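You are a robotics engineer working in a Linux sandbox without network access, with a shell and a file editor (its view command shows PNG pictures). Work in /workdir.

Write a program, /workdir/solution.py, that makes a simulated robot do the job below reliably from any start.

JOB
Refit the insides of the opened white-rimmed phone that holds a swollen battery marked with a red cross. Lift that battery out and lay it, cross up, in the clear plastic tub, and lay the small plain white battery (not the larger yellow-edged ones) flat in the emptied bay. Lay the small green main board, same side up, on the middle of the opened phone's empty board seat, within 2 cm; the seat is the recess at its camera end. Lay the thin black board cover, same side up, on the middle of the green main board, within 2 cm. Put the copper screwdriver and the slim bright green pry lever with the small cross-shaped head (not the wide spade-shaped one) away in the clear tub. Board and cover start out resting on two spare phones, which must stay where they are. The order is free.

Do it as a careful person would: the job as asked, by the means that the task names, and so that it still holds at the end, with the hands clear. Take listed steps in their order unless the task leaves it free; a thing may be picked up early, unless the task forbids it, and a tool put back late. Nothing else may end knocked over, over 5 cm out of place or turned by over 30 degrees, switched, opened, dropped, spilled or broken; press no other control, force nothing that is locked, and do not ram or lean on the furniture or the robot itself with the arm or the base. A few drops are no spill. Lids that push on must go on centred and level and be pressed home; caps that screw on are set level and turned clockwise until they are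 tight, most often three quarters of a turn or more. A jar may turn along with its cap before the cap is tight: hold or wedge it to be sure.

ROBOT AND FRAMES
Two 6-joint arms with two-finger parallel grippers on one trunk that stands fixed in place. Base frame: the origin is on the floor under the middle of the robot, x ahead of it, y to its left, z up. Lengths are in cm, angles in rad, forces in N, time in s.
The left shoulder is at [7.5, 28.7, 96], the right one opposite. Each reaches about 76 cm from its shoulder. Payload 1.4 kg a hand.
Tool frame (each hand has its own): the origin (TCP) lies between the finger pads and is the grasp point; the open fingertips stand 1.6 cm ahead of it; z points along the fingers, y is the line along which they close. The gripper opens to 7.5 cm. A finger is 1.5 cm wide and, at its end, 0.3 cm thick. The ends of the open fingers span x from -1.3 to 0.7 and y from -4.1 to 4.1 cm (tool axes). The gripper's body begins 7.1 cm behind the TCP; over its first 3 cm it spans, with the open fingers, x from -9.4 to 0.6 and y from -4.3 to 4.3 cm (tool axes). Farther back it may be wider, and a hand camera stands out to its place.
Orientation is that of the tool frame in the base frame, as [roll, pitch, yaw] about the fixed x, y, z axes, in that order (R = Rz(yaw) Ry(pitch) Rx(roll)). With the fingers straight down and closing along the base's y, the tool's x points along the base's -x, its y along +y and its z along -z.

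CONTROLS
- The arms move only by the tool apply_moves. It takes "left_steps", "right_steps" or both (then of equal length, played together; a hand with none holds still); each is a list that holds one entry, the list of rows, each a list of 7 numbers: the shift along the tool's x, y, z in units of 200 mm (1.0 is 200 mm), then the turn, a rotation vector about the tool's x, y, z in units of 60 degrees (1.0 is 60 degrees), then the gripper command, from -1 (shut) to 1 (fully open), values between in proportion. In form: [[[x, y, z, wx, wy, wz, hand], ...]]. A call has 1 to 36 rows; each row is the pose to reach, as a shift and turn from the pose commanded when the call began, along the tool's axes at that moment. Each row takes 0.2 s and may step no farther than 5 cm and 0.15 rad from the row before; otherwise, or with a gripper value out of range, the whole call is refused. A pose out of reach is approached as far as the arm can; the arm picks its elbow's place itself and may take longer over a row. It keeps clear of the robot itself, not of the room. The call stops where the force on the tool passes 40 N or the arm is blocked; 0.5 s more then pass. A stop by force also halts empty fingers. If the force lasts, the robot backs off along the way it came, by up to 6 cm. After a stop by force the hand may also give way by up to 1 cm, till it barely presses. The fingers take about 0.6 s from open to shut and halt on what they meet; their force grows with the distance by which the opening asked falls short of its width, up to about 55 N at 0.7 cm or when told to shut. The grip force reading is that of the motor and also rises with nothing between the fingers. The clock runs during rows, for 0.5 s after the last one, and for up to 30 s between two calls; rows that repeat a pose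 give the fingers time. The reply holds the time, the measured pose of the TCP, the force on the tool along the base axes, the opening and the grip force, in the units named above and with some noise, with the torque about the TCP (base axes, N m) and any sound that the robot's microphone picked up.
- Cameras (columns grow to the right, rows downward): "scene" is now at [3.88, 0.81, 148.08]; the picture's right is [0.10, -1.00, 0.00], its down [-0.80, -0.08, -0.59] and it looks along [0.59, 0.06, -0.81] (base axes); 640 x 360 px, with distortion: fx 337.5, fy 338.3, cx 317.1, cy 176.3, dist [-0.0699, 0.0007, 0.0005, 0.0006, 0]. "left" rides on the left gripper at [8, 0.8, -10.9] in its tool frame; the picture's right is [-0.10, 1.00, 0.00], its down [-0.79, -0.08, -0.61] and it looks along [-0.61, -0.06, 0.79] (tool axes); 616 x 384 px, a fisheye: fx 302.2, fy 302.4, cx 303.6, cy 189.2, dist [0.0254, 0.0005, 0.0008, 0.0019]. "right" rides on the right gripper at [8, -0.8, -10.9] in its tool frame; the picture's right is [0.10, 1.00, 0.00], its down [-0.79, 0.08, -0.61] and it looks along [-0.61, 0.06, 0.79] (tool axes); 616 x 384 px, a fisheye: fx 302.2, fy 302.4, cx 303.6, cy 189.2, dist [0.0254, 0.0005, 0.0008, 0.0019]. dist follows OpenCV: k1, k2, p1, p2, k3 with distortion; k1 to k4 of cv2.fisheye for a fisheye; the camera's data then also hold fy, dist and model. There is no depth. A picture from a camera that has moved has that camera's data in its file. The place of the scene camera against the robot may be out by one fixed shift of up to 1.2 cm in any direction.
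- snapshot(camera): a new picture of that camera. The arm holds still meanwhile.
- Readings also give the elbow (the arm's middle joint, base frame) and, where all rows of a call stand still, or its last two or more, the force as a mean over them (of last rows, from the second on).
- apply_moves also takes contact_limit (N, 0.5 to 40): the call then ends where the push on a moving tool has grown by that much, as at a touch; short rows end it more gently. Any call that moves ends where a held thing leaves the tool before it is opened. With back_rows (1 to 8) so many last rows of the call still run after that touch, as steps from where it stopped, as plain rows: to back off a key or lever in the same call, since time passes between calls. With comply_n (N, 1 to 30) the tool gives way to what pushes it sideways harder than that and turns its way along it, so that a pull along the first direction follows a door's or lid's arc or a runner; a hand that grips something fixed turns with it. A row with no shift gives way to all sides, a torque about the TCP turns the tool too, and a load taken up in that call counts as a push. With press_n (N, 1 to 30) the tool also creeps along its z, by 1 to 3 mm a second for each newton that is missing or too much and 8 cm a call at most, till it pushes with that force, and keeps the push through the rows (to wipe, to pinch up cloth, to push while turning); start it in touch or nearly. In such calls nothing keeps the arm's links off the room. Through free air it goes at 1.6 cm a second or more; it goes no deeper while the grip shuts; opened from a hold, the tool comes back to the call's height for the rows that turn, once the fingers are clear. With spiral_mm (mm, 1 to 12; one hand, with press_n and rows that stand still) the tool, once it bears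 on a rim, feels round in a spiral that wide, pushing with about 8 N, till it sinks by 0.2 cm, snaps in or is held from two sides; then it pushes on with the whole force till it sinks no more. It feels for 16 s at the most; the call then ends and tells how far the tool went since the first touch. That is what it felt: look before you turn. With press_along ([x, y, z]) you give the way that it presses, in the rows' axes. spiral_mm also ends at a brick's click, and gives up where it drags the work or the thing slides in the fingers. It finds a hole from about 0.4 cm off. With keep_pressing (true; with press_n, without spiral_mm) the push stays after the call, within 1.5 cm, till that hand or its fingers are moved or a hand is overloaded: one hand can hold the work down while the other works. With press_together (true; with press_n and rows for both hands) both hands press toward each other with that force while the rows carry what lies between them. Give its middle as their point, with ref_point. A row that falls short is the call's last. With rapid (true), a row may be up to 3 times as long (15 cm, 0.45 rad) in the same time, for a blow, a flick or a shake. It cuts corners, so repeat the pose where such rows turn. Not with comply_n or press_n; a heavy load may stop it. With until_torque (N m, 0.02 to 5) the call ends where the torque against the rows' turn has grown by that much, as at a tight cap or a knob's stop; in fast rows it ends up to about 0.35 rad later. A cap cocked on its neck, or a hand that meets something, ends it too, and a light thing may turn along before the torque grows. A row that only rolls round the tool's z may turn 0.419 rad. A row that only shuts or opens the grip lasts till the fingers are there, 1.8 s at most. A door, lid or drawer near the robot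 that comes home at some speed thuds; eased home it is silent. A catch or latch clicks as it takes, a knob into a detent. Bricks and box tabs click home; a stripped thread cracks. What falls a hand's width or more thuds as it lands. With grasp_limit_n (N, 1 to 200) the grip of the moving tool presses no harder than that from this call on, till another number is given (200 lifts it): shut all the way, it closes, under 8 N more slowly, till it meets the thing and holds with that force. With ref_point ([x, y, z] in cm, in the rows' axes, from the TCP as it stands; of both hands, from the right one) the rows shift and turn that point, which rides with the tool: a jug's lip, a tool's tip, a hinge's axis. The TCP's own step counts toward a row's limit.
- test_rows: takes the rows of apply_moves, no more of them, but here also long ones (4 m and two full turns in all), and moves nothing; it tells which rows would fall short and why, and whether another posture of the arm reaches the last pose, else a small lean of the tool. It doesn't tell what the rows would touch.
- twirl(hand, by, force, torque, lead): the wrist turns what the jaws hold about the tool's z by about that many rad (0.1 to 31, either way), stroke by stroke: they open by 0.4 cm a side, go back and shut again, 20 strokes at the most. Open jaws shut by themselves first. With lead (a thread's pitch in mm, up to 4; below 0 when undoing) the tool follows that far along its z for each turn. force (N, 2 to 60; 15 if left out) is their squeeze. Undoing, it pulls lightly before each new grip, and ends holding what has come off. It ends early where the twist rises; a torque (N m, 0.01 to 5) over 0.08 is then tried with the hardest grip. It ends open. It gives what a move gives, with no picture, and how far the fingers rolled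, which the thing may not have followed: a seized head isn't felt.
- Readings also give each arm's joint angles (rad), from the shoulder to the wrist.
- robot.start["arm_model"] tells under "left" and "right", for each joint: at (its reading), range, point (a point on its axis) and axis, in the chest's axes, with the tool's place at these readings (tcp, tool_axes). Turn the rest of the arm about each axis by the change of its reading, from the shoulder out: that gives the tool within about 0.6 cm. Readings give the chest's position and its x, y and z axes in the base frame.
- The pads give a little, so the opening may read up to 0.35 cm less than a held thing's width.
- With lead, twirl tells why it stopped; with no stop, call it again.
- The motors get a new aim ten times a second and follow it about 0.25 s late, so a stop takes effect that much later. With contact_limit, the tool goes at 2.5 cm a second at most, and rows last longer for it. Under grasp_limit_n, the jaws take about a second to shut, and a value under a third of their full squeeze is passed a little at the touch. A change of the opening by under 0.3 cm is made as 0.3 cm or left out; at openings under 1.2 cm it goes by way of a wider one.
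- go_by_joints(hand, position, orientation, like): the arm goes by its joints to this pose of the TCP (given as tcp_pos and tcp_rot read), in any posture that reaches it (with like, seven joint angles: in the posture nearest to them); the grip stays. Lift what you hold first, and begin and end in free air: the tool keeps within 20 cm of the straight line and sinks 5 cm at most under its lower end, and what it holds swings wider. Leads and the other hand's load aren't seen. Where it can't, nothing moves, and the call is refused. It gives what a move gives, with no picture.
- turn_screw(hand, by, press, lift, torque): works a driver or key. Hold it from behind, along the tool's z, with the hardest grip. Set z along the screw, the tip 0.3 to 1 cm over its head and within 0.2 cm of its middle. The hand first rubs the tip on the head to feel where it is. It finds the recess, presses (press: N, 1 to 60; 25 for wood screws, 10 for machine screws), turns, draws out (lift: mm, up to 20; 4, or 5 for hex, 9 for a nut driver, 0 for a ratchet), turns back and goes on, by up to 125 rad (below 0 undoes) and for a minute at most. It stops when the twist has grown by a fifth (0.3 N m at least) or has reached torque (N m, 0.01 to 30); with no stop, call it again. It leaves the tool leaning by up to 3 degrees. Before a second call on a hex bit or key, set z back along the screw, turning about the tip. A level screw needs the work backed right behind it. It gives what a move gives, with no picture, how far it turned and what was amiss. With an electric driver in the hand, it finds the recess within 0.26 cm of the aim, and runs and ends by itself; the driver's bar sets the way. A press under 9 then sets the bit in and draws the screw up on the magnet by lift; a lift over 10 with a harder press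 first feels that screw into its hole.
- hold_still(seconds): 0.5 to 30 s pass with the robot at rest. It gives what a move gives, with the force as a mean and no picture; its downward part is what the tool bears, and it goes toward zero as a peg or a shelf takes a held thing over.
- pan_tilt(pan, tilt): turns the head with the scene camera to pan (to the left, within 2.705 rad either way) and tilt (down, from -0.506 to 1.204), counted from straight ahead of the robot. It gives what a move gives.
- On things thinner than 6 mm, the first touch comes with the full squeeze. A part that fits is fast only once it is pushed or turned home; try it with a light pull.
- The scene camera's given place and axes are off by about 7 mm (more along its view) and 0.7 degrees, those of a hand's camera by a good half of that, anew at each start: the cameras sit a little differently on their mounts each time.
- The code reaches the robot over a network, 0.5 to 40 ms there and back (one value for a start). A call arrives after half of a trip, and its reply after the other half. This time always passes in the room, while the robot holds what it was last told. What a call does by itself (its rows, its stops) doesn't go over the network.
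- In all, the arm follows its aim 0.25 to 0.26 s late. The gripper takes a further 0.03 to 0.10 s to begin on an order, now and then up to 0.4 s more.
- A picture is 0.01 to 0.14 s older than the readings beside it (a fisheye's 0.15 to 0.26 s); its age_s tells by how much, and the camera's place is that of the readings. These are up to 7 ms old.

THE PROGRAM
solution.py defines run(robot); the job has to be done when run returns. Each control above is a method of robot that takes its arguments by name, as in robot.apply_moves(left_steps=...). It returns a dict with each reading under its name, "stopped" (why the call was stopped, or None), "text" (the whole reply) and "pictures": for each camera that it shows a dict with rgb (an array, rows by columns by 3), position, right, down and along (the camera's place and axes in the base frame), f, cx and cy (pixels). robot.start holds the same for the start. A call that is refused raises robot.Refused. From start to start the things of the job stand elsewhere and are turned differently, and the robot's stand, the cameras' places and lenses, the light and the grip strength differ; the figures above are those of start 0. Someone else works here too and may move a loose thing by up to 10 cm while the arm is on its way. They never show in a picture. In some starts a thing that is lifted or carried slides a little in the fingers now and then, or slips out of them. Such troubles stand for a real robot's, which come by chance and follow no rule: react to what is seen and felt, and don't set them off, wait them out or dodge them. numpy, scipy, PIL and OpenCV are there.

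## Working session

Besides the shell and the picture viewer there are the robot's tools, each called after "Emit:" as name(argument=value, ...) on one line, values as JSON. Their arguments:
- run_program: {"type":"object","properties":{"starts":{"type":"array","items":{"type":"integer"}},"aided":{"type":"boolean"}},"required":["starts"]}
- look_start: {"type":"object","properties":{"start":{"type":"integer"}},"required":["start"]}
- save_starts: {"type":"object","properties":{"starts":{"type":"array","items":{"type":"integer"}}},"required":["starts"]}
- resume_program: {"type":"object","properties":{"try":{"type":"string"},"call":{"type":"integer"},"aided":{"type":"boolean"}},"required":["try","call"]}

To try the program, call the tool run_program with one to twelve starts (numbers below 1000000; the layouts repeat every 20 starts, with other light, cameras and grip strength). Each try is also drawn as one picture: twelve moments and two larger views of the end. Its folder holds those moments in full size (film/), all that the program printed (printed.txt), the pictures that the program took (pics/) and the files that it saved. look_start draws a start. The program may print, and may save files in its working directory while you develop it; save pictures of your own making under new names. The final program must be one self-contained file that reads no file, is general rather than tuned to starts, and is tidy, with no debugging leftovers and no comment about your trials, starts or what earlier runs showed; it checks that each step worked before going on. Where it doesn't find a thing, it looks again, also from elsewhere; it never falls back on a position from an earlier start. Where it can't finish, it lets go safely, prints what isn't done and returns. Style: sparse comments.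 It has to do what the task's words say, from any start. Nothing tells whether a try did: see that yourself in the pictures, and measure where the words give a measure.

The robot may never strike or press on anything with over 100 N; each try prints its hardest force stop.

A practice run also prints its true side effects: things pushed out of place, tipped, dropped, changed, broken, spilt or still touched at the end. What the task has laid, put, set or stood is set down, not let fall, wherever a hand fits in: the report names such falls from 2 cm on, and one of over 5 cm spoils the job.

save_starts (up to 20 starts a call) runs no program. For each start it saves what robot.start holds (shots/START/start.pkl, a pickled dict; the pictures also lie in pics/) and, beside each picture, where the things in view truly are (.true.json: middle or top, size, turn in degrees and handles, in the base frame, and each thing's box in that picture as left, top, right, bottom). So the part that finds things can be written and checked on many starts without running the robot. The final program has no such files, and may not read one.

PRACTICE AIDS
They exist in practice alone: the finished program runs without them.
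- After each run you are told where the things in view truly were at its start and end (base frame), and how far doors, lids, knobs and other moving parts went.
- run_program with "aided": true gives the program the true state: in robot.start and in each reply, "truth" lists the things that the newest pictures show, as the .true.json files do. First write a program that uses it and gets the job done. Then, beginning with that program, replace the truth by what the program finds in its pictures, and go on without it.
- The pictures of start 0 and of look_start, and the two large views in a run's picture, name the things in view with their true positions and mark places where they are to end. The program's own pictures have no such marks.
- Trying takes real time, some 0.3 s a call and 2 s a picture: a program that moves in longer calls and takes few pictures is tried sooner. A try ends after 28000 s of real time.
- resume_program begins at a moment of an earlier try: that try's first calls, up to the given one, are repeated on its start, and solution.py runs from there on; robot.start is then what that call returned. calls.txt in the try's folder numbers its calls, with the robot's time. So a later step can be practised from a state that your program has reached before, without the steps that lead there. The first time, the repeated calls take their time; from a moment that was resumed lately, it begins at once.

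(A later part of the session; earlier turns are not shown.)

View /tmp/last_check.png

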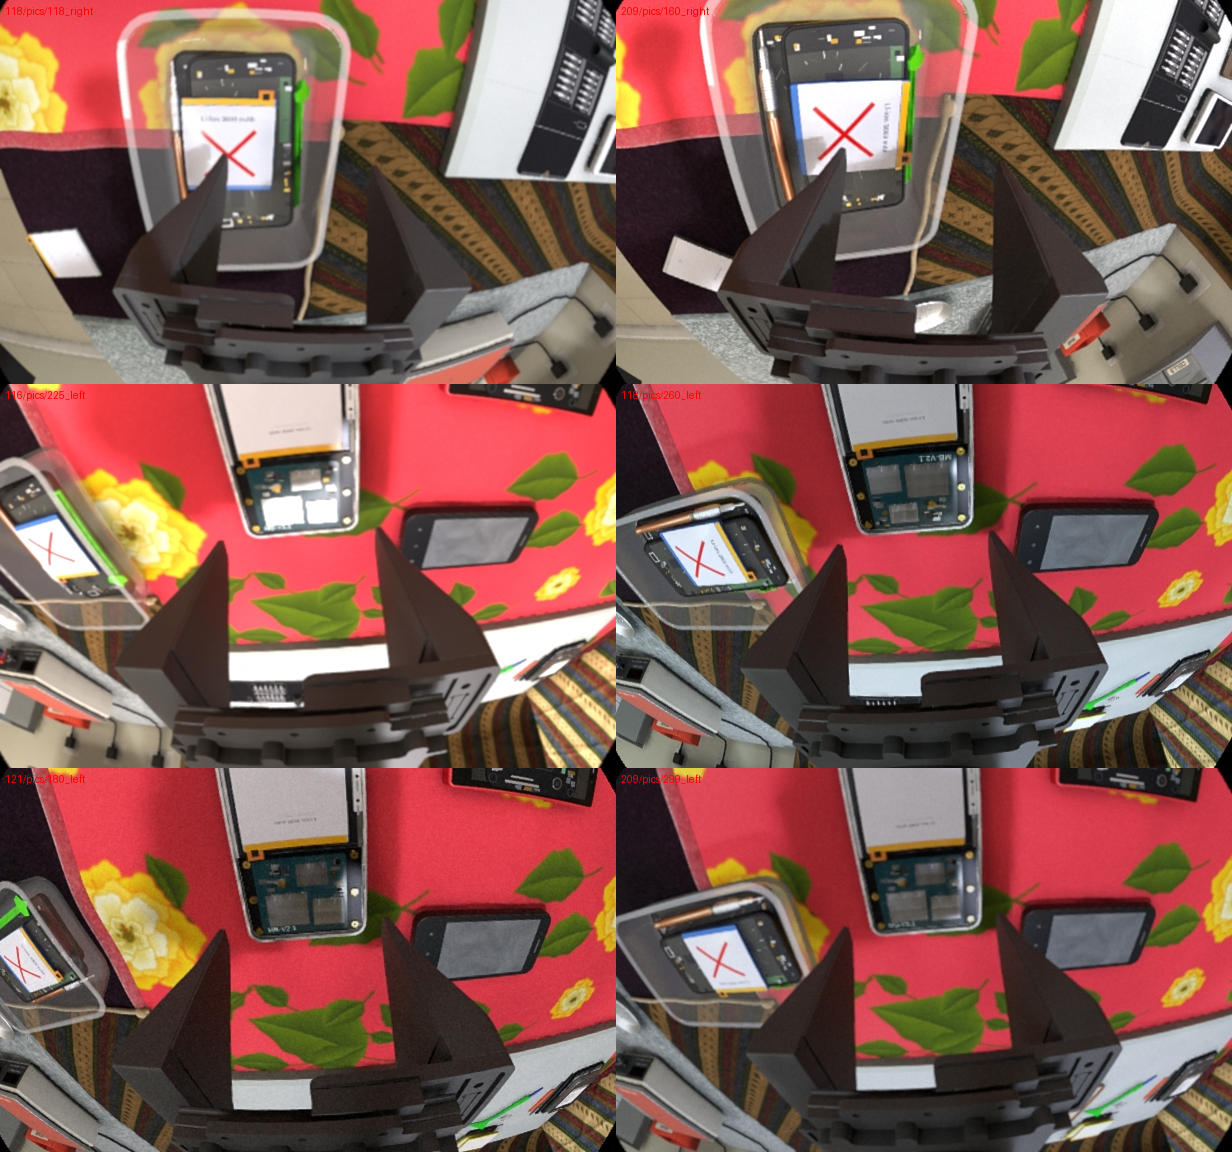

